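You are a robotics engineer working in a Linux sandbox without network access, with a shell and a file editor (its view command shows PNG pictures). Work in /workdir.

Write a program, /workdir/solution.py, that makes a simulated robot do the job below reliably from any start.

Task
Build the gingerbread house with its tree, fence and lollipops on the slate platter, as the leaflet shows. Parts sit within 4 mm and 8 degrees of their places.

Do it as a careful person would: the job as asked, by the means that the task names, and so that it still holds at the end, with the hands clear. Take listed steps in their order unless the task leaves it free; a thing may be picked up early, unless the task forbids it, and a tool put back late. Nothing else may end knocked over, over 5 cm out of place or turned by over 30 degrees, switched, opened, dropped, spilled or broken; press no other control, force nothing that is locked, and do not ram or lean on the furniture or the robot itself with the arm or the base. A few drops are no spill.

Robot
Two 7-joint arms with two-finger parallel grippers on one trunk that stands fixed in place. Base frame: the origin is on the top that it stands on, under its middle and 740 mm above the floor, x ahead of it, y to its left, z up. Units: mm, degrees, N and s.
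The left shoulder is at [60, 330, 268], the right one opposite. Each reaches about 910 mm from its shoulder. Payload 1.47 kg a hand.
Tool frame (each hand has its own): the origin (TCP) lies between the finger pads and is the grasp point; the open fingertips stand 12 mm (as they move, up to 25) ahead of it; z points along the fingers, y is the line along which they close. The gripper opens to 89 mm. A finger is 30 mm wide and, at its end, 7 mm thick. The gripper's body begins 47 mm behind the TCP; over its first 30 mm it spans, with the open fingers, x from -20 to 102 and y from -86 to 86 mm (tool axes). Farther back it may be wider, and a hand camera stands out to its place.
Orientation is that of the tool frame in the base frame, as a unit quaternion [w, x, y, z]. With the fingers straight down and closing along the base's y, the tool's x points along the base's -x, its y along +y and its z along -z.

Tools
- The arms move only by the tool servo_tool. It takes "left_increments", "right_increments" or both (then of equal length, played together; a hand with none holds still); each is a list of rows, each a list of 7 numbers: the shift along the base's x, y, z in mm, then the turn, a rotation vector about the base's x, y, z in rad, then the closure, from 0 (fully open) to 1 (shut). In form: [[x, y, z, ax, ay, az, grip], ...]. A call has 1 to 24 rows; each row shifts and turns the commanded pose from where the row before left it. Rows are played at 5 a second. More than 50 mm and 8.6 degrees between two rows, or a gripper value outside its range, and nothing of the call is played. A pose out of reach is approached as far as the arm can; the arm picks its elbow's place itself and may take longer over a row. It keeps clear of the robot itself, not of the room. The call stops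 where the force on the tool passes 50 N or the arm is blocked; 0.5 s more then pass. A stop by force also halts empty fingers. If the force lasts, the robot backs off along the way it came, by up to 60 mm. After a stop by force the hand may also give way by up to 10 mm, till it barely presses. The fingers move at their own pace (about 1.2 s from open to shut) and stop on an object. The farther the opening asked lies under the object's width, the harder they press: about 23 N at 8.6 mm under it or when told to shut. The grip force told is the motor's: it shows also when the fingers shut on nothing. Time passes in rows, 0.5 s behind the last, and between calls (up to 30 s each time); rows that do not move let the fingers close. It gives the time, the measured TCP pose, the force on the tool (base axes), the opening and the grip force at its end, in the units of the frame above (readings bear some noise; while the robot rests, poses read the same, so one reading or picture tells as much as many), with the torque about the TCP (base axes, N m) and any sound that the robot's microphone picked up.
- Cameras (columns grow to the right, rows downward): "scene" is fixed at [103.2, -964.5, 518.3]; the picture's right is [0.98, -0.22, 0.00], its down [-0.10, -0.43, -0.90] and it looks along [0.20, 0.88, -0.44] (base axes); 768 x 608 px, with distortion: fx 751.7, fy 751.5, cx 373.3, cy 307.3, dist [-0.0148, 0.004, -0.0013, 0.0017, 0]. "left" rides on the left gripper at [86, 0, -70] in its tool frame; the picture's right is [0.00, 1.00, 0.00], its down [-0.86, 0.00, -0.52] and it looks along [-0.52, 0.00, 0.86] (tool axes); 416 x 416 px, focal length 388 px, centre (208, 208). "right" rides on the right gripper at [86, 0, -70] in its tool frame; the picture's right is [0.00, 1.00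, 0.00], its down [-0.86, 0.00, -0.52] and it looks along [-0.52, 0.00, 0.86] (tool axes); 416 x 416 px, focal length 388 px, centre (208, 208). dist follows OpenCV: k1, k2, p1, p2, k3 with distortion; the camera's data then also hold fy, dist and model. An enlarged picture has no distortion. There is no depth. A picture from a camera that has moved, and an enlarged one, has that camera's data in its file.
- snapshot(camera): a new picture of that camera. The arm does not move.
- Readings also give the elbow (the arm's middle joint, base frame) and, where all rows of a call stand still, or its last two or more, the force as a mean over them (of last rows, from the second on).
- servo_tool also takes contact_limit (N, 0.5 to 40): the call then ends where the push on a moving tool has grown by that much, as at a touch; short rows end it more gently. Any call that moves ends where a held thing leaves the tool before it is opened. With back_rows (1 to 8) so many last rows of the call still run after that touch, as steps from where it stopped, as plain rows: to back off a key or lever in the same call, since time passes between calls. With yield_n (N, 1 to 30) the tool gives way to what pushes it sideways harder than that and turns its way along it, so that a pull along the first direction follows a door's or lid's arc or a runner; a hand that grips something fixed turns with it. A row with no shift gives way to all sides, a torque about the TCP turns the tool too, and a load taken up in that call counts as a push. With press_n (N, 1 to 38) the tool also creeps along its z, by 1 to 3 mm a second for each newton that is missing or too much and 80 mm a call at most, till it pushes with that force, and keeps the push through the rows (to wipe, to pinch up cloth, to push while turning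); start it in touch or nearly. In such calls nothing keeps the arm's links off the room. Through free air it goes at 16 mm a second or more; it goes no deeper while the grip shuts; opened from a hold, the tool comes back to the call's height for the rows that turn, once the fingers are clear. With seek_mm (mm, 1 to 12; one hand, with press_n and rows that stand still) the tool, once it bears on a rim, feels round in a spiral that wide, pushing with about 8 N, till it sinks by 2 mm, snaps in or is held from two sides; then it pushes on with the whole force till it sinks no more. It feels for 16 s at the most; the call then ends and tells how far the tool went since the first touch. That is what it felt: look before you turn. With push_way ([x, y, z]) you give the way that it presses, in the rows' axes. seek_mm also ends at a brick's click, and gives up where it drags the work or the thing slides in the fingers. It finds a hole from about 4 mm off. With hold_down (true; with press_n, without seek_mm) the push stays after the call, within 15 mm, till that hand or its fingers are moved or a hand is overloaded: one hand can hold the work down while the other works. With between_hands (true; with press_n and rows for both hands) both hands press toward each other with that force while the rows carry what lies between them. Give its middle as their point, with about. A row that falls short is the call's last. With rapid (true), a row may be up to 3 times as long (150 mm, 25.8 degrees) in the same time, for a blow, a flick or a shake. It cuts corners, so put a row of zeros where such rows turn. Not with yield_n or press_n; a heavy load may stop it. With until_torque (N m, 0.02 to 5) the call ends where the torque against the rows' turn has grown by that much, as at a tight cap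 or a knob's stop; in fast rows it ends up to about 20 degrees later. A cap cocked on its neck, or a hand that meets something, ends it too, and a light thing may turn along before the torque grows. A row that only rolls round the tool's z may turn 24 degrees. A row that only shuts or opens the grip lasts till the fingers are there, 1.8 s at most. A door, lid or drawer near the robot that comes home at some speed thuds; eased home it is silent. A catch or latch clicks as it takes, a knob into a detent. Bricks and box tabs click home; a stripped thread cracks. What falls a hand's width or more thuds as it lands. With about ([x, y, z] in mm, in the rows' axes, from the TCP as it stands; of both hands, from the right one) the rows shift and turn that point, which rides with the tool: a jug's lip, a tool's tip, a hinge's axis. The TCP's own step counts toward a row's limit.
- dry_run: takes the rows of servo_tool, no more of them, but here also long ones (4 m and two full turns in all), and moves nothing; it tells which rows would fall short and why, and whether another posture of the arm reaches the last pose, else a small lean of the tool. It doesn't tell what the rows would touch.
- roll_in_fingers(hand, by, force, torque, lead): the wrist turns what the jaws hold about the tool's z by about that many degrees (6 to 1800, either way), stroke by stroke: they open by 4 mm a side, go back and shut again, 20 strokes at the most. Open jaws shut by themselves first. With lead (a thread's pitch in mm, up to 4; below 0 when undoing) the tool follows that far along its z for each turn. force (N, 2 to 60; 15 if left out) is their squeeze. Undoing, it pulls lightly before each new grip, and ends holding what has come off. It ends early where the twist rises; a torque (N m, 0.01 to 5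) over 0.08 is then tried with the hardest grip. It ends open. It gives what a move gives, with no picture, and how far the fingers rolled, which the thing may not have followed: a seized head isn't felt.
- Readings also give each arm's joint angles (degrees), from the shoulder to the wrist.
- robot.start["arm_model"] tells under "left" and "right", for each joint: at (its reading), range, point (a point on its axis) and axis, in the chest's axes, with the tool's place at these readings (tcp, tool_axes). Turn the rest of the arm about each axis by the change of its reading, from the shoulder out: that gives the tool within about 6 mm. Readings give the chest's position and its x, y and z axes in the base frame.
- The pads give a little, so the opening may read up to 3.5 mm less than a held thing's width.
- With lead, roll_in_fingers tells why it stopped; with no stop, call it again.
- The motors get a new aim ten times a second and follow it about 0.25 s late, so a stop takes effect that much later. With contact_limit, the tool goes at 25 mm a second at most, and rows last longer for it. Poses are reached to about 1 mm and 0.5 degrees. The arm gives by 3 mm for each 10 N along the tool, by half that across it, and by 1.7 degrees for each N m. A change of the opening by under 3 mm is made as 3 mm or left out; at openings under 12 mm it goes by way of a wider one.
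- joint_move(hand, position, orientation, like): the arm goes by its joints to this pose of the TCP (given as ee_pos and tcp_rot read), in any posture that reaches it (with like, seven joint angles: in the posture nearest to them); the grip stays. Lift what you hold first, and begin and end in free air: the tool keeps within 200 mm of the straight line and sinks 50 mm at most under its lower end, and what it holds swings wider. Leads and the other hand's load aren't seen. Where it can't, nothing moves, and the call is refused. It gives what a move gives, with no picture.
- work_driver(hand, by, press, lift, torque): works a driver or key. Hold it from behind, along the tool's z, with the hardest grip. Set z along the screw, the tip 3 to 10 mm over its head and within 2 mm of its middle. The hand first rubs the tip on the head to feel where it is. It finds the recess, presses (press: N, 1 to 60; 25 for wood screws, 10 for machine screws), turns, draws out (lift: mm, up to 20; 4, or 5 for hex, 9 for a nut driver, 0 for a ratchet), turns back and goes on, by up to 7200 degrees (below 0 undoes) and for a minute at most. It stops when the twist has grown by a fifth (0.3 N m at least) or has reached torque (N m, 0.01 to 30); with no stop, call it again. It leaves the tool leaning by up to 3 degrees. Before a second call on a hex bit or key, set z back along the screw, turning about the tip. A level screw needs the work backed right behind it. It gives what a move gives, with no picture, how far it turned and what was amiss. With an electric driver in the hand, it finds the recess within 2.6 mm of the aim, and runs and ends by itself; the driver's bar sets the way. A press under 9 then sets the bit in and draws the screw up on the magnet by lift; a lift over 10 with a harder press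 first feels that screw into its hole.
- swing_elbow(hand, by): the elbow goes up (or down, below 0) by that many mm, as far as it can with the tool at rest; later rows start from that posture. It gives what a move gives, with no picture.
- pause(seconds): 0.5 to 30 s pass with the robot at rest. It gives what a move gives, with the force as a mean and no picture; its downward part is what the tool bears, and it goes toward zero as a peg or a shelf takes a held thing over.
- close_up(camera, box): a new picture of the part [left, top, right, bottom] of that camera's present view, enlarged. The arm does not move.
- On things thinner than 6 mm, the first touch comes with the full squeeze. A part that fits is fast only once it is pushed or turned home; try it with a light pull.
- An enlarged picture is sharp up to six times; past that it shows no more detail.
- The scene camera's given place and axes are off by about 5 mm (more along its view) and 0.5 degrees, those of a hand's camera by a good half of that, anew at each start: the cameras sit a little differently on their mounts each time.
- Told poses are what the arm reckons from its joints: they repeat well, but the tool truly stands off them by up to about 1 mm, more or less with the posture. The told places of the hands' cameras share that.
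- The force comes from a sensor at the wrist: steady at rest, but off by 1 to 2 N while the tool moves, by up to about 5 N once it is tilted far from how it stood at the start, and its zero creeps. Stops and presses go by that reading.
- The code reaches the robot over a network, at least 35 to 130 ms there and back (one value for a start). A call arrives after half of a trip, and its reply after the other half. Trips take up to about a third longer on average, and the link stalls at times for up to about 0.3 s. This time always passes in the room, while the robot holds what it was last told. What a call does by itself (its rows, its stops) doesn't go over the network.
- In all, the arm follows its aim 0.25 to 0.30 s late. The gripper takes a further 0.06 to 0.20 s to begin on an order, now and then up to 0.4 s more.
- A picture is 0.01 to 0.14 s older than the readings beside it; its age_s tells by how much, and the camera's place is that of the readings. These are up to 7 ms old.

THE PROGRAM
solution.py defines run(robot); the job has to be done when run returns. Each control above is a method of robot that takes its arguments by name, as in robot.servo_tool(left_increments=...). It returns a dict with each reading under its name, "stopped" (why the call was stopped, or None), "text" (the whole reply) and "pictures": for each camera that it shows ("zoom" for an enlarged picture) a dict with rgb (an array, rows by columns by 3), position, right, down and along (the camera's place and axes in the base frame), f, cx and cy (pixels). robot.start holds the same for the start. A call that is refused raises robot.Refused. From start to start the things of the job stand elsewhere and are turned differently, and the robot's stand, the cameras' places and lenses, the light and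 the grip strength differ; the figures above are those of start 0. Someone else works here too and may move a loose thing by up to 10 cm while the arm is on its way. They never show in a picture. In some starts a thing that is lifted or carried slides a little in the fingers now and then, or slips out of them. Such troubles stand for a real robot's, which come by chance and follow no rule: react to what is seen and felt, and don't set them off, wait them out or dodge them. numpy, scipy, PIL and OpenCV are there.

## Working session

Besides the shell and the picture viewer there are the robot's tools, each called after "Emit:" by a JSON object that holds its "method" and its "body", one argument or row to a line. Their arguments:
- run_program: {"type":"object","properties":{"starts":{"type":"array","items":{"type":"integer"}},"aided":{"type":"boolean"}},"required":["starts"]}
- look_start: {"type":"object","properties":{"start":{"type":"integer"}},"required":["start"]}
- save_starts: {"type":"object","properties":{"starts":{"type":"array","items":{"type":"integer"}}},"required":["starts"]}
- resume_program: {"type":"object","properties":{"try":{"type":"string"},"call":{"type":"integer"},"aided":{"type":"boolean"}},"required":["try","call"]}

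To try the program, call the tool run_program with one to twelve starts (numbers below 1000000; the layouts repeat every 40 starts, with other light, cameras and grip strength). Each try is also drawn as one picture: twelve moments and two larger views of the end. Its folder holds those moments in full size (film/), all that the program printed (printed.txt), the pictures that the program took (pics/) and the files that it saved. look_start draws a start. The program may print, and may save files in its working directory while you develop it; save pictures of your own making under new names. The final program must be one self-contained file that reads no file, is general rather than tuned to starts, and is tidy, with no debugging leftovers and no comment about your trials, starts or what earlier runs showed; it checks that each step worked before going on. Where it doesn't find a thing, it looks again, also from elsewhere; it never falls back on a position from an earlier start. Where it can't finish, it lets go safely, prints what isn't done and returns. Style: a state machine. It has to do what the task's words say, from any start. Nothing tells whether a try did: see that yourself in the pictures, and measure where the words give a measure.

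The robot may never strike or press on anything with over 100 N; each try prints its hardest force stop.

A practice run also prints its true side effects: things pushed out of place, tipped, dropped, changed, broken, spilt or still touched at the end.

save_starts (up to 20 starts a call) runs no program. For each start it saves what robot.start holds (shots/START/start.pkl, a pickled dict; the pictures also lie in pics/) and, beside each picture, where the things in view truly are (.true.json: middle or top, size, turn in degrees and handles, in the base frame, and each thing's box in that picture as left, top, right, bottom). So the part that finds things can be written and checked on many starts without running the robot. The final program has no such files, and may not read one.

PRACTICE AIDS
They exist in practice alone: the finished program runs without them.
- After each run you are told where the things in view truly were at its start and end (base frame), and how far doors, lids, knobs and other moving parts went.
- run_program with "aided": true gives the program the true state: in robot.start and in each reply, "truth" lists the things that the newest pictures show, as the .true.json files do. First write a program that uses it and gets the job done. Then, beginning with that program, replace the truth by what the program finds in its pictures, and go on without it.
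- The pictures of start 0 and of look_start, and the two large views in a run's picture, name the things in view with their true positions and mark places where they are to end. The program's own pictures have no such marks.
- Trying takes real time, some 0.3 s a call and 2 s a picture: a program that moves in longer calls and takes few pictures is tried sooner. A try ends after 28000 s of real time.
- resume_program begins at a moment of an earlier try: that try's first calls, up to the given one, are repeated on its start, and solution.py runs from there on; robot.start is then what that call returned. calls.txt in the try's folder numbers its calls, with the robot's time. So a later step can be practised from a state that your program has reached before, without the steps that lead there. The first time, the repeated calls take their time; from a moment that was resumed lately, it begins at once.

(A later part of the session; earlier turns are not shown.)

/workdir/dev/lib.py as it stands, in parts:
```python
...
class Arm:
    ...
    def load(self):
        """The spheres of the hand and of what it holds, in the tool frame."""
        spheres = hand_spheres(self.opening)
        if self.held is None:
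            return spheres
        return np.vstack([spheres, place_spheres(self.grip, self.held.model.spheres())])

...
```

Emit:
{"method": "run_program", "body": {
  "starts": [0,1,2,3,8,10,12,13,14,18,26,29],
  "aided": true
}}

```text
start 0: the program ran to its end; ended at 86 s after 42 calls; force stops 0; side effects: none; picture: runs/008_start0/film.png
truly, at the start (base frame, mm): slate platter middle [383.0, -109.0, 12.0], turned -90.0 degrees; gingerbread side wall middle [360.0, 117.0, 36.0], turned -96.0 degrees; gingerbread side wall middle [398.0, 113.0, 36.0], turned -96.0 degrees; gingerbread door gable middle [435.0, 108.0, 52.0], turned -96.0 degrees; gingerbread back gable middle [473.0, 104.0, 52.0], turned -96.0 degrees; gingerbread roof panel middle [109.0, 56.0, 11.0], turned -175.0 degrees; gingerbread roof panel middle [233.0, -358.0, 11.0], turned 91.0 degrees; striped candy stick middle [215.0, -131.0, 12.0], turned -21.0 degrees; forked tree biscuit middle [424.0, -332.0, 37.0], turned -90.0 degrees; pointed tree biscuit middle [462.0, -332.0, 45.0], turned -90.0 degrees; fence biscuit middle [386.0, -332.0, 26.0], turned -90.0 degrees; orange lollipop middle [489.0, -454.0, 6.0], turned 160.0 degrees; orange lollipop middle [217.0, -240.0, 6.0], turned 144.0 degrees; gingerbread leaflet middle [626.0, -91.0, 133.0], turned -86.0 degrees; wall biscuit holder middle [416.0, 110.0, 9.0], turned -96.0 degrees; stick rest middle [215.0, -131.0, 6.0], turned -111.0 degrees
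truly, at the end (base frame, mm): slate platter middle [383.0, -109.0, 12.0], turned -90.0 degrees; gingerbread side wall middle [360.0, 117.0, 36.0], turned -96.0 degrees; gingerbread side wall middle [398.0, 113.0, 36.0], turned -96.0 degrees; gingerbread door gable middle [435.0, 108.0, 52.0], turned -96.0 degrees; gingerbread back gable middle [473.0, 104.0, 52.0], turned -96.0 degrees; gingerbread roof panel middle [109.0, 56.0, 11.0], turned -175.0 degrees; gingerbread roof panel middle [233.0, -358.0, 11.0], turned 91.0 degrees; striped candy stick middle [215.0, -131.0, 12.0], turned -21.0 degrees; forked tree biscuit middle [424.0, -332.0, 37.0], turned -90.0 degrees; pointed tree biscuit middle [462.0, -332.0, 45.0], turned -90.0 degrees; fence biscuit middle [386.0, -332.0, 26.0], turned -90.0 degrees; orange lollipop middle [489.0, -454.0, 6.0], turned 160.0 degrees; orange lollipop middle [217.0, -240.0, 6.0], turned 144.0 degrees; green biscuit cutter middle [380.0, 330.0, 16.0], turned 25.0 degrees; stoneware crock middle [360.0, 465.0, 22.0], turned -90.0 degrees; purple biscuit cutter middle [260.0, 350.0, 16.0], turned -90.0 degrees
left 200 110 [ 0.6 -1.  -0.1] | left 440 90 [ 0.2 -1.  -0.3] | right 200 -190 [-0.2 -0.5 -0.6] | right 440 -200 [-0.4 -0.5 -0.3] | right 440 -500 [-0.4 -0.4 -0.5] | right 210 -520 [-0.3 -0.6 -0.7] | [ 0.3 -1.2 -0.3] [-0.6 -0.8 -0.6] [ 0.9 -0.4  0. ] [-0.4 -0.3 -0.7] [ 0.1 -0.1 -0.6] [-0.4  0.  -0.4] 20

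start 1: the program ran to its end; ended at 85 s after 42 calls; force stops 0; side effects: none; picture: runs/008_start1/film.png
truly, at the start (base frame, mm): slate platter middle [398.0, -120.0, 12.0], turned -90.0 degrees; gingerbread side wall middle [368.0, 96.0, 36.0], turned -75.0 degrees; gingerbread side wall middle [405.0, 106.0, 36.0], turned -75.0 degrees; gingerbread door gable middle [441.0, 116.0, 52.0], turned -75.0 degrees; gingerbread back gable middle [478.0, 126.0, 52.0], turned -75.0 degrees; gingerbread roof panel middle [116.0, 3.0, 11.0], turned 12.0 degrees; gingerbread roof panel middle [179.0, -320.0, 11.0], turned 151.0 degrees; striped candy stick middle [238.0, -160.0, 12.0], turned 7.0 degrees; forked tree biscuit middle [424.0, -332.0, 37.0], turned -90.0 degrees; pointed tree biscuit middle [462.0, -332.0, 45.0], turned -90.0 degrees; fence biscuit middle [386.0, -332.0, 26.0], turned -90.0 degrees; orange lollipop middle [395.0, -414.0, 10.0], turned -22.0 degrees; orange lollipop middle [268.0, -310.0, 6.0], turned -6.0 degrees; garden biscuit holder middle [405.0, -332.0, 12.0], turned -90.0 degrees; gingerbread leaflet middle [636.0, -93.0, 133.0], turned -92.0 degrees; wall biscuit holder middle [423.0, 111.0, 9.0], turned -75.0 degrees
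truly, at the end (base frame, mm): slate platter middle [398.0, -120.0, 12.0], turned -90.0 degrees; gingerbread side wall middle [368.0, 96.0, 36.0], turned -75.0 degrees; gingerbread side wall middle [405.0, 106.0, 36.0], turned -75.0 degrees; gingerbread door gable middle [441.0, 116.0, 52.0], turned -75.0 degrees; gingerbread back gable middle [478.0, 126.0, 52.0], turned -75.0 degrees; gingerbread roof panel middle [116.0, 3.0, 11.0], turned 12.0 degrees; gingerbread roof panel middle [179.0, -320.0, 11.0], turned 151.0 degrees; striped candy stick middle [238.0, -160.0, 12.0], turned 7.0 degrees; forked tree biscuit middle [424.0, -332.0, 37.0], turned -90.0 degrees; pointed tree biscuit middle [462.0, -332.0, 45.0], turned -90.0 degrees; fence biscuit middle [386.0, -332.0, 26.0], turned -90.0 degrees; orange lollipop middle [395.0, -414.0, 10.0], turned -22.0 degrees; orange lollipop middle [268.0, -310.0, 6.0], turned -6.0 degrees; purple biscuit cutter middle [260.0, 350.0, 16.0], turned -90.0 degrees; red biscuit cutter middle [255.0, 465.0, 16.0], turned -44.0 degrees; wooden lid middle [495.0, 390.0, 18.0], turned -90.0 degrees
left 200 110 [-0.9 -0.9  0.2] | left 440 90 [-0.7 -0.8  0. ] | right 200 -190 [-0.3  0.1 -0.5] | right 440 -200 [-0.2 -0.5 -0.4] | right 440 -500 [ 0.2  0.  -0.4] | right 210 -520 [-0.1 -0.1 -0.7] | [-0.7 -0.8 -0.2] [-0.4 -0.2  0. ] [ 0.2 -0.7 -0.5] [ 0.1  0.2 -0.4] [-0.1  0.1 -0.6] [ 0.1 -0.  -0.1] 19

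start 2: the program ran to its end; ended at 89 s after 42 calls; force stops 0; side effects: none; picture: runs/008_start2/film.png
truly, at the start (base frame, mm): slate platter middle [310.0, -47.0, 12.0], turned -91.0 degrees; gingerbread side wall middle [284.0, 198.0, 36.0], turned -90.0 degrees; gingerbread side wall middle [322.0, 198.0, 36.0], turned -90.0 degrees; gingerbread door gable middle [360.0, 198.0, 52.0], turned -90.0 degrees; gingerbread back gable middle [398.0, 199.0, 52.0], turned -90.0 degrees; gingerbread roof panel middle [178.0, 203.0, 11.0], turned 142.0 degrees; gingerbread roof panel middle [136.0, -223.0, 11.0], turned 92.0 degrees; striped candy stick middle [147.0, -97.0, 12.0], turned -11.0 degrees; forked tree biscuit middle [346.0, -286.0, 37.0], turned -94.0 degrees; pointed tree biscuit middle [384.0, -289.0, 45.0], turned -94.0 degrees; fence biscuit middle [308.0, -283.0, 26.0], turned -94.0 degrees; orange lollipop middle [135.0, 46.0, 6.0], turned -77.0 degrees; orange lollipop middle [423.0, -70.0, 6.0], turned 12.0 degrees; gingerbread leaflet middle [580.0, 20.0, 133.0], turned -92.0 degrees; wall biscuit holder middle [341.0, 198.0, 9.0], turned -90.0 degrees; garden biscuit holder middle [327.0, -285.0, 12.0], turned -94.0 degrees
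truly, at the end (base frame, mm): slate platter middle [310.0, -47.0, 12.0], turned -91.0 degrees; gingerbread side wall middle [284.0, 198.0, 36.0], turned -90.0 degrees; gingerbread side wall middle [322.0, 198.0, 36.0], turned -90.0 degrees; gingerbread door gable middle [360.0, 198.0, 52.0], turned -90.0 degrees; gingerbread back gable middle [398.0, 199.0, 52.0], turned -90.0 degrees; gingerbread roof panel middle [178.0, 203.0, 11.0], turned 142.0 degrees; gingerbread roof panel middle [136.0, -223.0, 11.0], turned 92.0 degrees; striped candy stick middle [147.0, -97.0, 12.0], turned -11.0 degrees; forked tree biscuit middle [346.0, -286.0, 37.0], turned -94.0 degrees; pointed tree biscuit middle [384.0, -289.0, 45.0], turned -94.0 degrees; fence biscuit middle [308.0, -283.0, 26.0], turned -94.0 degrees; orange lollipop middle [135.0, 46.0, 6.0], turned -77.0 degrees; orange lollipop middle [423.0, -70.0, 6.0], turned 12.0 degrees; green biscuit cutter middle [330.0, 380.0, 16.0], turned 25.0 degrees; wooden lid middle [445.0, 440.0, 18.0], turned -90.0 degrees; orange biscuit cutter middle [245.0, 320.0, 16.0], turned -21.0 degrees
left 200 110 [-0.2 -1.1 -0.1] | left 440 90 [ 0.  -1.2 -0.2] | right 200 -190 [-0.4  0.1 -0.4] | right 440 -200 [-0.3 -0.2 -0.6] | right 440 -500 [-0.5 -0.2 -0.8] | right 210 -520 [-0.3 -0.  -0.8] | [-0.5 -1.1 -0.2] [-0.9 -0.4 -0.2] [ 0.7 -0.7 -0.1] [-0.4 -0.1 -0.4] [-0.3 -0.3 -0.6] [-0.1  0.2 -0.3] 20

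start 3: the program ran to its end; ended at 87 s after 42 calls; force stops 0; side effects: none; picture: runs/008_start3/film.png
truly, at the start (base frame, mm): slate platter middle [404.0, -117.0, 12.0], turned -99.0 degrees; gingerbread side wall middle [357.0, 139.0, 36.0], turned -89.0 degrees; gingerbread side wall middle [395.0, 140.0, 36.0], turned -89.0 degrees; gingerbread door gable middle [433.0, 141.0, 52.0], turned -89.0 degrees; gingerbread back gable middle [471.0, 141.0, 52.0], turned -89.0 degrees; gingerbread roof panel middle [238.0, 152.0, 11.0], turned 73.0 degrees; gingerbread roof panel middle [201.0, -239.0, 11.0], turned 148.0 degrees; striped candy stick middle [233.0, 3.0, 12.0], turned -8.0 degrees; forked tree biscuit middle [384.0, -375.0, 37.0], turned -83.0 degrees; pointed tree biscuit middle [422.0, -371.0, 45.0], turned -83.0 degrees; fence biscuit middle [346.0, -380.0, 26.0], turned -83.0 degrees; orange lollipop middle [111.0, -98.0, 6.0], turned 51.0 degrees; orange lollipop middle [238.0, -361.0, 6.0], turned -64.0 degrees; gingerbread leaflet middle [626.0, -97.0, 133.0], turned -89.0 degrees; garden biscuit holder middle [365.0, -377.0, 12.0], turned -83.0 degrees; wall biscuit holder middle [414.0, 140.0, 9.0], turned -89.0 degrees
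truly, at the end (base frame, mm): slate platter middle [404.0, -117.0, 12.0], turned -99.0 degrees; gingerbread side wall middle [357.0, 139.0, 36.0], turned -89.0 degrees; gingerbread side wall middle [395.0, 140.0, 36.0], turned -89.0 degrees; gingerbread door gable middle [433.0, 141.0, 52.0], turned -89.0 degrees; gingerbread back gable middle [471.0, 141.0, 52.0], turned -89.0 degrees; gingerbread roof panel middle [238.0, 152.0, 11.0], turned 73.0 degrees; gingerbread roof panel middle [201.0, -239.0, 11.0], turned 148.0 degrees; striped candy stick middle [233.0, 3.0, 12.0], turned -8.0 degrees; forked tree biscuit middle [384.0, -375.0, 37.0], turned -83.0 degrees; pointed tree biscuit middle [422.0, -371.0, 45.0], turned -83.0 degrees; fence biscuit middle [346.0, -380.0, 26.0], turned -83.0 degrees; orange lollipop middle [111.0, -98.0, 6.0], turned 51.0 degrees; orange lollipop middle [238.0, -361.0, 6.0], turned -64.0 degrees; green biscuit cutter middle [380.0, 330.0, 16.0], turned 25.0 degrees; purple biscuit cutter middle [260.0, 350.0, 16.0], turned -90.0 degrees; orange biscuit cutter middle [295.0, 270.0, 16.0], turned -21.0 degrees
left 200 110 [-0.3 -0.6  0.2] | left 440 90 [-0.1 -0.6 -0. ] | right 200 -190 [ 0.1 -0.1 -0.5] | right 440 -200 [-0.1 -0.1 -0.5] | right 440 -500 [-0.3 -0.3 -0.5] | right 210 -520 [-0.5 -0.2 -0.1] | [-0.3 -0.5  0.1] [-0.9 -0.4  0.3] [ 0.4 -0.7 -0. ] [-0.4 -0.2 -0.5] [-0.2 -0.3 -0.4] [-0.   0.1 -0.1] 20

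start 8: the program ran to its end; ended at 88 s after 42 calls; force stops 0; side effects: none; picture: runs/008_start8/film.png
truly, at the start (base frame, mm): slate platter middle [336.0, -62.0, 12.0], turned -101.0 degrees; gingerbread side wall middle [300.0, 163.0, 36.0], turned -79.0 degrees; gingerbread side wall middle [337.0, 170.0, 36.0], turned -79.0 degrees; gingerbread door gable middle [374.0, 178.0, 52.0], turned -79.0 degrees; gingerbread back gable middle [412.0, 185.0, 52.0], turned -79.0 degrees; gingerbread roof panel middle [165.0, 100.0, 11.0], turned -175.0 degrees; striped candy stick middle [195.0, -89.0, 12.0], turned 7.0 degrees; forked tree biscuit middle [374.0, -282.0, 37.0], turned -90.0 degrees; pointed tree biscuit middle [412.0, -282.0, 45.0], turned -90.0 degrees; fence biscuit middle [336.0, -282.0, 26.0], turned -90.0 degrees; orange lollipop middle [178.0, -307.0, 6.0], turned 103.0 degrees; orange lollipop middle [499.0, -357.0, 6.0], turned 121.0 degrees; gingerbread leaflet middle [559.0, -51.0, 133.0], turned -89.0 degrees; garden biscuit holder middle [355.0, -282.0, 12.0], turned -90.0 degrees; wall biscuit holder middle [356.0, 174.0, 9.0], turned -79.0 degrees
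truly, at the end (base frame, mm): slate platter middle [336.0, -62.0, 12.0], turned -101.0 degrees; gingerbread side wall middle [300.0, 163.0, 36.0], turned -79.0 degrees; gingerbread side wall middle [337.0, 170.0, 36.0], turned -79.0 degrees; gingerbread door gable middle [374.0, 178.0, 52.0], turned -79.0 degrees; gingerbread back gable middle [412.0, 185.0, 52.0], turned -79.0 degrees; gingerbread roof panel middle [165.0, 100.0, 11.0], turned -175.0 degrees; striped candy stick middle [195.0, -89.0, 12.0], turned 7.0 degrees; forked tree biscuit middle [374.0, -282.0, 37.0], turned -90.0 degrees; pointed tree biscuit middle [412.0, -282.0, 45.0], turned -90.0 degrees; fence biscuit middle [336.0, -282.0, 26.0], turned -90.0 degrees; orange lollipop middle [178.0, -307.0, 6.0], turned 103.0 degrees; orange lollipop middle [499.0, -357.0, 6.0], turned 121.0 degrees; green biscuit cutter middle [330.0, 380.0, 16.0], turned 25.0 degrees; wooden lid middle [445.0, 440.0, 18.0], turned -90.0 degrees; orange biscuit cutter middle [245.0, 320.0, 16.0], turned -21.0 degrees; stoneware crock middle [310.0, 515.0, 22.0], turned -90.0 degrees
left 200 110 [ 0.7 -0.7 -0. ] | left 440 90 [ 0.8 -0.8  0. ] | right 200 -190 [-0.3 -0.5 -0.6] | right 440 -200 [-0.3 -0.5 -0.2] | right 440 -500 [-0.  -0.4 -0.6] | right 210 -520 [-0.2 -0.6 -1. ] | [ 0.5 -0.9  0.1] [-0.2 -1.2 -0.4] [ 1.1  0.1 -0.1] [-0.  -0.3 -0.8] [ 0.2 -0.3 -0.7] [-0.3 -0.3 -0.5] 21

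start 10: the program ran to its end; ended at 74 s after 37 calls; force stops 0; side effects: none; picture: runs/008_start10/film.png
truly, at the start (base frame, mm): slate platter middle [415.0, -314.0, 12.0], turned -96.0 degrees; gingerbread side wall middle [383.0, -75.0, 36.0], turned -89.0 degrees; gingerbread side wall middle [421.0, -74.0, 36.0], turned -89.0 degrees; gingerbread door gable middle [459.0, -74.0, 52.0], turned -89.0 degrees; gingerbread back gable middle [497.0, -73.0, 52.0], turned -89.0 degrees; gingerbread roof panel middle [282.0, -70.0, 11.0], turned -177.0 degrees; gingerbread roof panel middle [76.0, -531.0, 11.0], turned -15.0 degrees; striped candy stick middle [214.0, -252.0, 12.0], turned 5.0 degrees; forked tree biscuit middle [453.0, -534.0, 37.0], turned -93.0 degrees; pointed tree biscuit middle [491.0, -536.0, 45.0], turned -93.0 degrees; fence biscuit middle [415.0, -532.0, 26.0], turned -93.0 degrees; orange lollipop middle [266.0, -199.0, 6.0], turned 139.0 degrees; orange lollipop middle [241.0, -366.0, 6.0], turned 13.0 degrees; wall biscuit holder middle [440.0, -74.0, 9.0], turned -89.0 degrees; garden biscuit holder middle [434.0, -533.0, 12.0], turned -93.0 degrees; green biscuit cutter middle [380.0, 130.0, 16.0], turned 25.0 degrees
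truly, at the end (base frame, mm): slate platter middle [415.0, -314.0, 12.0], turned -96.0 degrees; gingerbread side wall middle [383.0, -75.0, 36.0], turned -89.0 degrees; gingerbread side wall middle [421.0, -74.0, 36.0], turned -89.0 degrees; gingerbread door gable middle [459.0, -74.0, 52.0], turned -89.0 degrees; gingerbread back gable middle [497.0, -73.0, 52.0], turned -89.0 degrees; gingerbread roof panel middle [282.0, -70.0, 11.0], turned -177.0 degrees; gingerbread roof panel middle [76.0, -531.0, 11.0], turned -15.0 degrees; striped candy stick middle [214.0, -252.0, 12.0], turned 5.0 degrees; forked tree biscuit middle [453.0, -534.0, 37.0], turned -93.0 degrees; pointed tree biscuit middle [491.0, -536.0, 45.0], turned -93.0 degrees; fence biscuit middle [415.0, -532.0, 26.0], turned -93.0 degrees; orange lollipop middle [266.0, -199.0, 6.0], turned 139.0 degrees; orange lollipop middle [241.0, -366.0, 6.0], turned 13.0 degrees; teal biscuit cutter middle [390.0, 400.0, 16.0], turned 48.0 degrees; stoneware crock middle [360.0, 265.0, 22.0], turned -90.0 degrees; white biscuit cutter middle [485.0, 335.0, 16.0], turned 71.0 degrees
left 200 110 [0.  0.2 0.1] | left 440 90 [-0.3  0.7  0.1] | right 200 -190 [ 0.2 -0.1 -0.8] | right 440 -200 [-0.  -0.1 -0.4] | right 440 -500 [ 0.3 -0.2 -0.5] | right 210 -520 [ 0.2 -0.2 -0.6] | unreachable
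[0.4 0.1 0.1] unreachable
[ 0.1 -0.1 -0.4] [-0.1  0.4 -0.4] [-0.1 -0.6 -0.7] 24

start 12: the program ran to its end; ended at 79 s after 40 calls; force stops 0; side effects: none; picture: runs/008_start12/film.png
truly, at the start (base frame, mm): slate platter middle [370.0, -310.0, 12.0], turned -90.0 degrees; gingerbread side wall middle [335.0, -52.0, 36.0], turned -92.0 degrees; gingerbread side wall middle [373.0, -53.0, 36.0], turned -92.0 degrees; gingerbread door gable middle [411.0, -54.0, 52.0], turned -92.0 degrees; gingerbread back gable middle [449.0, -55.0, 52.0], turned -92.0 degrees; gingerbread roof panel middle [145.0, -466.0, 11.0], turned -156.0 degrees; striped candy stick middle [246.0, -303.0, 12.0], turned 2.0 degrees; forked tree biscuit middle [398.0, -575.0, 37.0], turned -102.0 degrees; pointed tree biscuit middle [435.0, -583.0, 45.0], turned -102.0 degrees; fence biscuit middle [361.0, -568.0, 26.0], turned -102.0 degrees; orange lollipop middle [248.0, -432.0, 6.0], turned -48.0 degrees; orange lollipop middle [166.0, -317.0, 6.0], turned 38.0 degrees; wall biscuit holder middle [392.0, -54.0, 9.0], turned -92.0 degrees; green biscuit cutter middle [380.0, 130.0, 16.0], turned 25.0 degrees; orange biscuit cutter middle [295.0, 70.0, 16.0], turned -21.0 degrees; wooden lid middle [495.0, 190.0, 18.0], turned -90.0 degrees
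truly, at the end (base frame, mm): slate platter middle [370.0, -310.0, 12.0], turned -90.0 degrees; gingerbread side wall middle [335.0, -52.0, 36.0], turned -92.0 degrees; gingerbread side wall middle [373.0, -53.0, 36.0], turned -92.0 degrees; gingerbread door gable middle [411.0, -54.0, 52.0], turned -92.0 degrees; gingerbread back gable middle [449.0, -55.0, 52.0], turned -92.0 degrees; gingerbread roof panel middle [145.0, -466.0, 11.0], turned -156.0 degrees; striped candy stick middle [246.0, -303.0, 12.0], turned 2.0 degrees; forked tree biscuit middle [398.0, -575.0, 37.0], turned -102.0 degrees; pointed tree biscuit middle [435.0, -583.0, 45.0], turned -102.0 degrees; fence biscuit middle [361.0, -568.0, 26.0], turned -102.0 degrees; orange lollipop middle [248.0, -432.0, 6.0], turned -48.0 degrees; orange lollipop middle [166.0, -317.0, 6.0], turned 38.0 degrees; pink biscuit cutter middle [260.0, 375.0, 16.0], turned -67.0 degrees; yellow biscuit cutter middle [295.0, 460.0, 16.0], turned 2.0 degrees; stoneware crock middle [360.0, 265.0, 22.0], turned -90.0 degrees; garden biscuit holder middle [379.0, -572.0, 12.0], turned -102.0 degrees
left 200 110 [ 0.9 -0.4 -0.3] | left 440 90 [ 0.6 -0.4 -0.1] | right 200 -190 [ 0.  -0.8 -0.8] | right 440 -200 [ 0.3 -0.6 -0.3] | right 440 -500 [-0.1 -0.6 -0.6] | right 210 -520 [-0.3 -0.6 -0.4] | unreachable
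[ 0.5 -0.9 -0.4] [0.4 0.4 0.5] [-0.4 -0.3 -0.6] [ 0.3 -0.3 -0.7] [-0.3 -0.2 -0.2] 23

start 13: the program ran to its end; ended at 90 s after 42 calls; force stops 0; side effects: none; picture: runs/008_start13/film.png
truly, at the start (base frame, mm): slate platter middle [370.0, -110.0, 12.0], turned -90.0 degrees; gingerbread side wall middle [339.0, 103.0, 36.0], turned -88.0 degrees; gingerbread side wall middle [377.0, 105.0, 36.0], turned -88.0 degrees; gingerbread door gable middle [414.0, 107.0, 52.0], turned -88.0 degrees; gingerbread back gable middle [452.0, 108.0, 52.0], turned -88.0 degrees; gingerbread roof panel middle [143.0, 52.0, 11.0], turned 101.0 degrees; gingerbread roof panel middle [192.0, -332.0, 11.0], turned 64.0 degrees; striped candy stick middle [240.0, -200.0, 12.0], turned -10.0 degrees; forked tree biscuit middle [416.0, -352.0, 37.0], turned -94.0 degrees; pointed tree biscuit middle [454.0, -355.0, 45.0], turned -94.0 degrees; fence biscuit middle [378.0, -349.0, 26.0], turned -94.0 degrees; orange lollipop middle [176.0, -161.0, 6.0], turned -67.0 degrees; orange lollipop middle [418.0, -286.0, 10.0], turned 121.0 degrees; gingerbread leaflet middle [595.0, -103.0, 133.0], turned -91.0 degrees; wall biscuit holder middle [395.0, 106.0, 9.0], turned -88.0 degrees; garden biscuit holder middle [397.0, -350.0, 12.0], turned -94.0 degrees
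truly, at the end (base frame, mm): slate platter middle [370.0, -110.0, 12.0], turned -90.0 degrees; gingerbread side wall middle [339.0, 103.0, 36.0], turned -88.0 degrees; gingerbread side wall middle [377.0, 105.0, 36.0], turned -88.0 degrees; gingerbread door gable middle [414.0, 107.0, 52.0], turned -88.0 degrees; gingerbread back gable middle [452.0, 108.0, 52.0], turned -88.0 degrees; gingerbread roof panel middle [143.0, 52.0, 11.0], turned 101.0 degrees; gingerbread roof panel middle [192.0, -332.0, 11.0], turned 64.0 degrees; striped candy stick middle [240.0, -200.0, 12.0], turned -10.0 degrees; forked tree biscuit middle [416.0, -352.0, 37.0], turned -94.0 degrees; pointed tree biscuit middle [454.0, -355.0, 45.0], turned -94.0 degrees; fence biscuit middle [378.0, -349.0, 26.0], turned -94.0 degrees; orange lollipop middle [176.0, -161.0, 6.0], turned -67.0 degrees; orange lollipop middle [418.0, -286.0, 10.0], turned 121.0 degrees; green biscuit cutter middle [380.0, 330.0, 16.0], turned 25.0 degrees; wooden lid middle [495.0, 390.0, 18.0], turned -90.0 degrees; white biscuit cutter middle [485.0, 535.0, 16.0], turned 71.0 degrees
left 200 110 [ 0.3 -0.7 -0.2] | left 440 90 [ 0.7 -0.9 -0.3] | right 200 -190 [-0.1 -0.5 -0.4] | right 440 -200 [-0.6 -0.7 -0.6] | right 440 -500 [-0.1 -0.6 -0.7] | right 210 -520 [-0.5 -0.5 -0.2] | [ 0.6 -1.  -0.3] [-0.3 -1.  -0.5] [ 0.5 -0.1  0. ] [ 0.1 -0.3 -0.3] [-0.  -0.2 -0.5] [-0.4  0.3 -0.5] 20

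start 14: the program ran to its end; ended at 74 s after 37 calls; force stops 0; side effects: none; picture: runs/008_start14/film.png
truly, at the start (base frame, mm): slate platter middle [402.0, -317.0, 12.0], turned -88.0 degrees; gingerbread side wall middle [344.0, -64.0, 36.0], turned -86.0 degrees; gingerbread side wall middle [382.0, -61.0, 36.0], turned -86.0 degrees; gingerbread door gable middle [419.0, -59.0, 52.0], turned -86.0 degrees; gingerbread back gable middle [457.0, -56.0, 52.0], turned -86.0 degrees; gingerbread roof panel middle [150.0, -96.0, 11.0], turned 127.0 degrees; gingerbread roof panel middle [170.0, -488.0, 11.0], turned 103.0 degrees; striped candy stick middle [210.0, -271.0, 12.0], turned 10.0 degrees; forked tree biscuit middle [424.0, -567.0, 37.0], turned -94.0 degrees; pointed tree biscuit middle [462.0, -570.0, 45.0], turned -94.0 degrees; fence biscuit middle [387.0, -565.0, 26.0], turned -94.0 degrees; orange lollipop middle [195.0, -402.0, 6.0], turned 117.0 degrees; orange lollipop middle [164.0, -589.0, 6.0], turned -125.0 degrees; wall biscuit holder middle [400.0, -60.0, 9.0], turned -86.0 degrees; gingerbread leaflet middle [620.0, -278.0, 133.0], turned -87.0 degrees; orange biscuit cutter middle [295.0, 70.0, 16.0], turned -21.0 degrees
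truly, at the end (base frame, mm): slate platter middle [402.0, -317.0, 12.0], turned -88.0 degrees; gingerbread side wall middle [344.0, -64.0, 36.0], turned -86.0 degrees; gingerbread side wall middle [382.0, -61.0, 36.0], turned -86.0 degrees; gingerbread door gable middle [419.0, -59.0, 52.0], turned -86.0 degrees; gingerbread back gable middle [457.0, -56.0, 52.0], turned -86.0 degrees; gingerbread roof panel middle [150.0, -96.0, 11.0], turned 127.0 degrees; gingerbread roof panel middle [170.0, -488.0, 11.0], turned 103.0 degrees; striped candy stick middle [210.0, -271.0, 12.0], turned 10.0 degrees; forked tree biscuit middle [424.0, -567.0, 37.0], turned -94.0 degrees; pointed tree biscuit middle [462.0, -570.0, 45.0], turned -94.0 degrees; fence biscuit middle [387.0, -565.0, 26.0], turned -94.0 degrees; orange lollipop middle [195.0, -402.0, 6.0], turned 117.0 degrees; orange lollipop middle [164.0, -589.0, 6.0], turned -125.0 degrees; teal biscuit cutter middle [390.0, 400.0, 16.0], turned 48.0 degrees; pink biscuit cutter middle [260.0, 375.0, 16.0], turned -67.0 degrees; yellow biscuit cutter middle [295.0, 460.0, 16.0], turned 2.0 degrees
left 200 110 [-0.4  0.1  0.1] | left 440 90 [-0.2  0.4  0.1] | right 200 -190 [ 0.4 -0.5 -0.5] | right 440 -200 [ 0.3 -0.1 -0.3] | right 440 -500 [ 0.7 -0.2 -0.3] | right 210 -520 [ 0.2 -0.3 -0.1] | unreachable
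[ 0.5 -0.2  0. ] unreachable
[ 0.4  0.2 -0.5] [ 0.   0.1 -0.1] [ 0.2 -0.3 -0.4] 23

start 18: the program ran to its end; ended at 77 s after 40 calls; force stops 0; side effects: none; picture: runs/008_start18/film.png
truly, at the start (base frame, mm): slate platter middle [379.0, -294.0, 12.0], turned -93.0 degrees; gingerbread side wall middle [332.0, -42.0, 36.0], turned -92.0 degrees; gingerbread side wall middle [370.0, -43.0, 36.0], turned -92.0 degrees; gingerbread door gable middle [408.0, -45.0, 52.0], turned -92.0 degrees; gingerbread back gable middle [446.0, -46.0, 52.0], turned -92.0 degrees; gingerbread roof panel middle [192.0, -100.0, 11.0], turned -29.0 degrees; gingerbread roof panel middle [175.0, -507.0, 11.0], turned -85.0 degrees; striped candy stick middle [218.0, -400.0, 12.0], turned -18.0 degrees; forked tree biscuit middle [399.0, -533.0, 37.0], turned -87.0 degrees; pointed tree biscuit middle [437.0, -531.0, 45.0], turned -87.0 degrees; fence biscuit middle [361.0, -535.0, 26.0], turned -87.0 degrees; orange lollipop middle [348.0, -449.0, 6.0], turned -23.0 degrees; orange lollipop middle [264.0, -649.0, 6.0], turned -108.0 degrees; wall biscuit holder middle [389.0, -44.0, 9.0], turned -92.0 degrees; green biscuit cutter middle [380.0, 130.0, 16.0], turned 25.0 degrees; orange biscuit cutter middle [295.0, 70.0, 16.0], turned -21.0 degrees
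truly, at the end (base frame, mm): slate platter middle [379.0, -294.0, 12.0], turned -93.0 degrees; gingerbread side wall middle [332.0, -42.0, 36.0], turned -92.0 degrees; gingerbread side wall middle [370.0, -43.0, 36.0], turned -92.0 degrees; gingerbread door gable middle [408.0, -45.0, 52.0], turned -92.0 degrees; gingerbread back gable middle [446.0, -46.0, 52.0], turned -92.0 degrees; gingerbread roof panel middle [192.0, -100.0, 11.0], turned -29.0 degrees; gingerbread roof panel middle [175.0, -507.0, 11.0], turned -85.0 degrees; striped candy stick middle [218.0, -400.0, 12.0], turned -18.0 degrees; forked tree biscuit middle [399.0, -533.0, 37.0], turned -87.0 degrees; pointed tree biscuit middle [437.0, -531.0, 45.0], turned -87.0 degrees; fence biscuit middle [361.0, -535.0, 26.0], turned -87.0 degrees; orange lollipop middle [348.0, -449.0, 6.0], turned -23.0 degrees; orange lollipop middle [264.0, -649.0, 6.0], turned -108.0 degrees; teal biscuit cutter middle [390.0, 400.0, 16.0], turned 48.0 degrees; pink biscuit cutter middle [260.0, 375.0, 16.0], turned -67.0 degrees; yellow biscuit cutter middle [295.0, 460.0, 16.0], turned 2.0 degrees
left 200 110 [ 0.2 -0.9  0.1] | left 440 90 [-0.1 -1.   0. ] | right 200 -190 [ 0.  -0.1 -0.4] | right 440 -200 [ 0.  -0.2 -0.2] | right 440 -500 [-0.4 -0.4 -0.5] | right 210 -520 [-0.4 -0.2 -0.5] | unreachable
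[-0.6 -0.5 -0.1] [ 0.3 -0.5 -0. ] [-0.3 -0.2 -0.5] [ 0.1 -0.2 -0.6] [ 0.4  0.2 -0.4] 22

start 26: the program ran to its end; ended at 89 s after 43 calls; force stops 0; side effects: none; picture: runs/008_start26/film.png
truly, at the start (base frame, mm): slate platter middle [313.0, -60.0, 12.0], turned -89.0 degrees; gingerbread side wall middle [283.0, 179.0, 36.0], turned -93.0 degrees; gingerbread side wall middle [321.0, 177.0, 36.0], turned -93.0 degrees; gingerbread door gable middle [359.0, 175.0, 52.0], turned -93.0 degrees; gingerbread back gable middle [396.0, 172.0, 52.0], turned -93.0 degrees; gingerbread roof panel middle [150.0, 160.0, 11.0], turned -84.0 degrees; gingerbread roof panel middle [230.0, -279.0, 11.0], turned -174.0 degrees; striped candy stick middle [154.0, -107.0, 12.0], turned -6.0 degrees; forked tree biscuit middle [382.0, -283.0, 37.0], turned -87.0 degrees; pointed tree biscuit middle [420.0, -281.0, 45.0], turned -87.0 degrees; fence biscuit middle [344.0, -286.0, 26.0], turned -87.0 degrees; orange lollipop middle [75.0, -4.0, 6.0], turned 136.0 degrees; orange lollipop middle [432.0, 5.0, 6.0], turned 39.0 degrees; gingerbread leaflet middle [587.0, -96.0, 133.0], turned -89.0 degrees; garden biscuit holder middle [363.0, -284.0, 12.0], turned -87.0 degrees; wall biscuit holder middle [340.0, 176.0, 9.0], turned -93.0 degrees
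truly, at the end (base frame, mm): slate platter middle [313.0, -60.0, 12.0], turned -89.0 degrees; gingerbread side wall middle [283.0, 179.0, 36.0], turned -93.0 degrees; gingerbread side wall middle [321.0, 177.0, 36.0], turned -93.0 degrees; gingerbread door gable middle [359.0, 175.0, 52.0], turned -93.0 degrees; gingerbread back gable middle [396.0, 172.0, 52.0], turned -93.0 degrees; gingerbread roof panel middle [150.0, 160.0, 11.0], turned -84.0 degrees; gingerbread roof panel middle [230.0, -279.0, 11.0], turned -174.0 degrees; striped candy stick middle [154.0, -107.0, 12.0], turned -6.0 degrees; forked tree biscuit middle [382.0, -283.0, 37.0], turned -87.0 degrees; pointed tree biscuit middle [420.0, -281.0, 45.0], turned -87.0 degrees; fence biscuit middle [344.0, -286.0, 26.0], turned -87.0 degrees; orange lollipop middle [75.0, -4.0, 6.0], turned 136.0 degrees; orange lollipop middle [432.0, 5.0, 6.0], turned 39.0 degrees; green biscuit cutter middle [330.0, 380.0, 16.0], turned 25.0 degrees; wooden lid middle [445.0, 440.0, 18.0], turned -90.0 degrees; orange biscuit cutter middle [245.0, 320.0, 16.0], turned -21.0 degrees
left 200 110 [ 0.2 -0.9  0.1] | left 440 90 [ 0.5 -0.7  0.1] | right 200 -190 [-0.  -0.6 -0.6] | right 440 -200 [-0.1 -0.3 -0.2] | right 440 -500 [ 0.2 -0.4 -0.5] | right 210 -520 [-0.2 -0.6 -0.3] | [ 0.3 -0.5 -0.5] [-0.5 -0.9 -0.4] [0.6 0.  0. ] [-0.3 -0.6 -0.7] [-0.1 -0.5 -0.8] [-0.2 -0.3 -0.3] 20

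start 29: the program ran to its end; ended at 86 s after 42 calls; force stops 0; side effects: none; picture: runs/008_start29/film.png
truly, at the start (base frame, mm): slate platter middle [341.0, -68.0, 12.0], turned -84.0 degrees; gingerbread side wall middle [279.0, 159.0, 36.0], turned -94.0 degrees; gingerbread side wall middle [317.0, 157.0, 36.0], turned -94.0 degrees; gingerbread door gable middle [355.0, 154.0, 52.0], turned -94.0 degrees; gingerbread back gable middle [393.0, 152.0, 52.0], turned -94.0 degrees; gingerbread roof panel middle [138.0, 166.0, 11.0], turned 50.0 degrees; gingerbread roof panel middle [177.0, -258.0, 11.0], turned -30.0 degrees; striped candy stick middle [186.0, -84.0, 12.0], turned 15.0 degrees; forked tree biscuit middle [379.0, -296.0, 37.0], turned -91.0 degrees; pointed tree biscuit middle [417.0, -297.0, 45.0], turned -91.0 degrees; fence biscuit middle [341.0, -295.0, 26.0], turned -91.0 degrees; orange lollipop middle [461.0, -242.0, 6.0], turned 3.0 degrees; orange lollipop middle [65.0, -5.0, 6.0], turned 22.0 degrees; gingerbread leaflet middle [593.0, -50.0, 133.0], turned -91.0 degrees; garden biscuit holder middle [360.0, -296.0, 12.0], turned -91.0 degrees; wall biscuit holder middle [336.0, 156.0, 9.0], turned -94.0 degrees
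truly, at the end (base frame, mm): slate platter middle [341.0, -68.0, 12.0], turned -84.0 degrees; gingerbread side wall middle [279.0, 159.0, 36.0], turned -94.0 degrees; gingerbread side wall middle [317.0, 157.0, 36.0], turned -94.0 degrees; gingerbread door gable middle [355.0, 154.0, 52.0], turned -94.0 degrees; gingerbread back gable middle [393.0, 152.0, 52.0], turned -94.0 degrees; gingerbread roof panel middle [138.0, 166.0, 11.0], turned 50.0 degrees; gingerbread roof panel middle [177.0, -258.0, 11.0], turned -30.0 degrees; striped candy stick middle [186.0, -84.0, 12.0], turned 15.0 degrees; forked tree biscuit middle [379.0, -296.0, 37.0], turned -91.0 degrees; pointed tree biscuit middle [417.0, -297.0, 45.0], turned -91.0 degrees; fence biscuit middle [341.0, -295.0, 26.0], turned -91.0 degrees; orange lollipop middle [461.0, -242.0, 6.0], turned 3.0 degrees; orange lollipop middle [65.0, -5.0, 6.0], turned 22.0 degrees; wooden lid middle [445.0, 440.0, 18.0], turned -90.0 degrees; purple biscuit cutter middle [210.0, 400.0, 16.0], turned -90.0 degrees; red biscuit cutter middle [205.0, 515.0, 16.0], turned -44.0 degrees
left 200 110 [0.2 0.6 0.3] | left 440 90 [0.8 0.5 0.1] | right 200 -190 [ 0.5 -0.6 -0.5] | right 440 -200 [ 0.2 -0.4 -0.6] | right 440 -500 [ 0.4 -0.5 -0.4] | right 210 -520 [ 0.5 -0.4 -0.6] | [0.4 0.4 0.2] [ 0.7 -0.3 -0.2] [-0.4  0.6  0.3] [ 0.2  0.  -0.6] [ 0.4  0.  -0.2] [ 0.2 -0.4 -0.7] 20
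```

```bash
cd /workdir; cat > dev/showlog.py <<'E'
import sys,pickle,cv2,numpy as np
ims=[]
name=sys.argv[1]
for f in sys.argv[3:]:
    L=pickle.load(open(f'/workdir/runs/{f}/log.pkl','rb'))['log']
    ims+=[l['picture']['rgb'][:,:,::-1] for l in L if l['name'].startswith(name)]
c=int(sys.argv[2])
while len(ims)%c: ims.append(np.zeros_like(ims[0]))
cv2.imwrite('/workdir/dev/m1.png',np.vstack([np.hstack(ims[i:i+c]) for i in range(0,len(ims),c)]))
E
python3 dev/showlog.py survey 6 008_start1 008_start2 008_start12 008_start26
```

```text
(no output)
```

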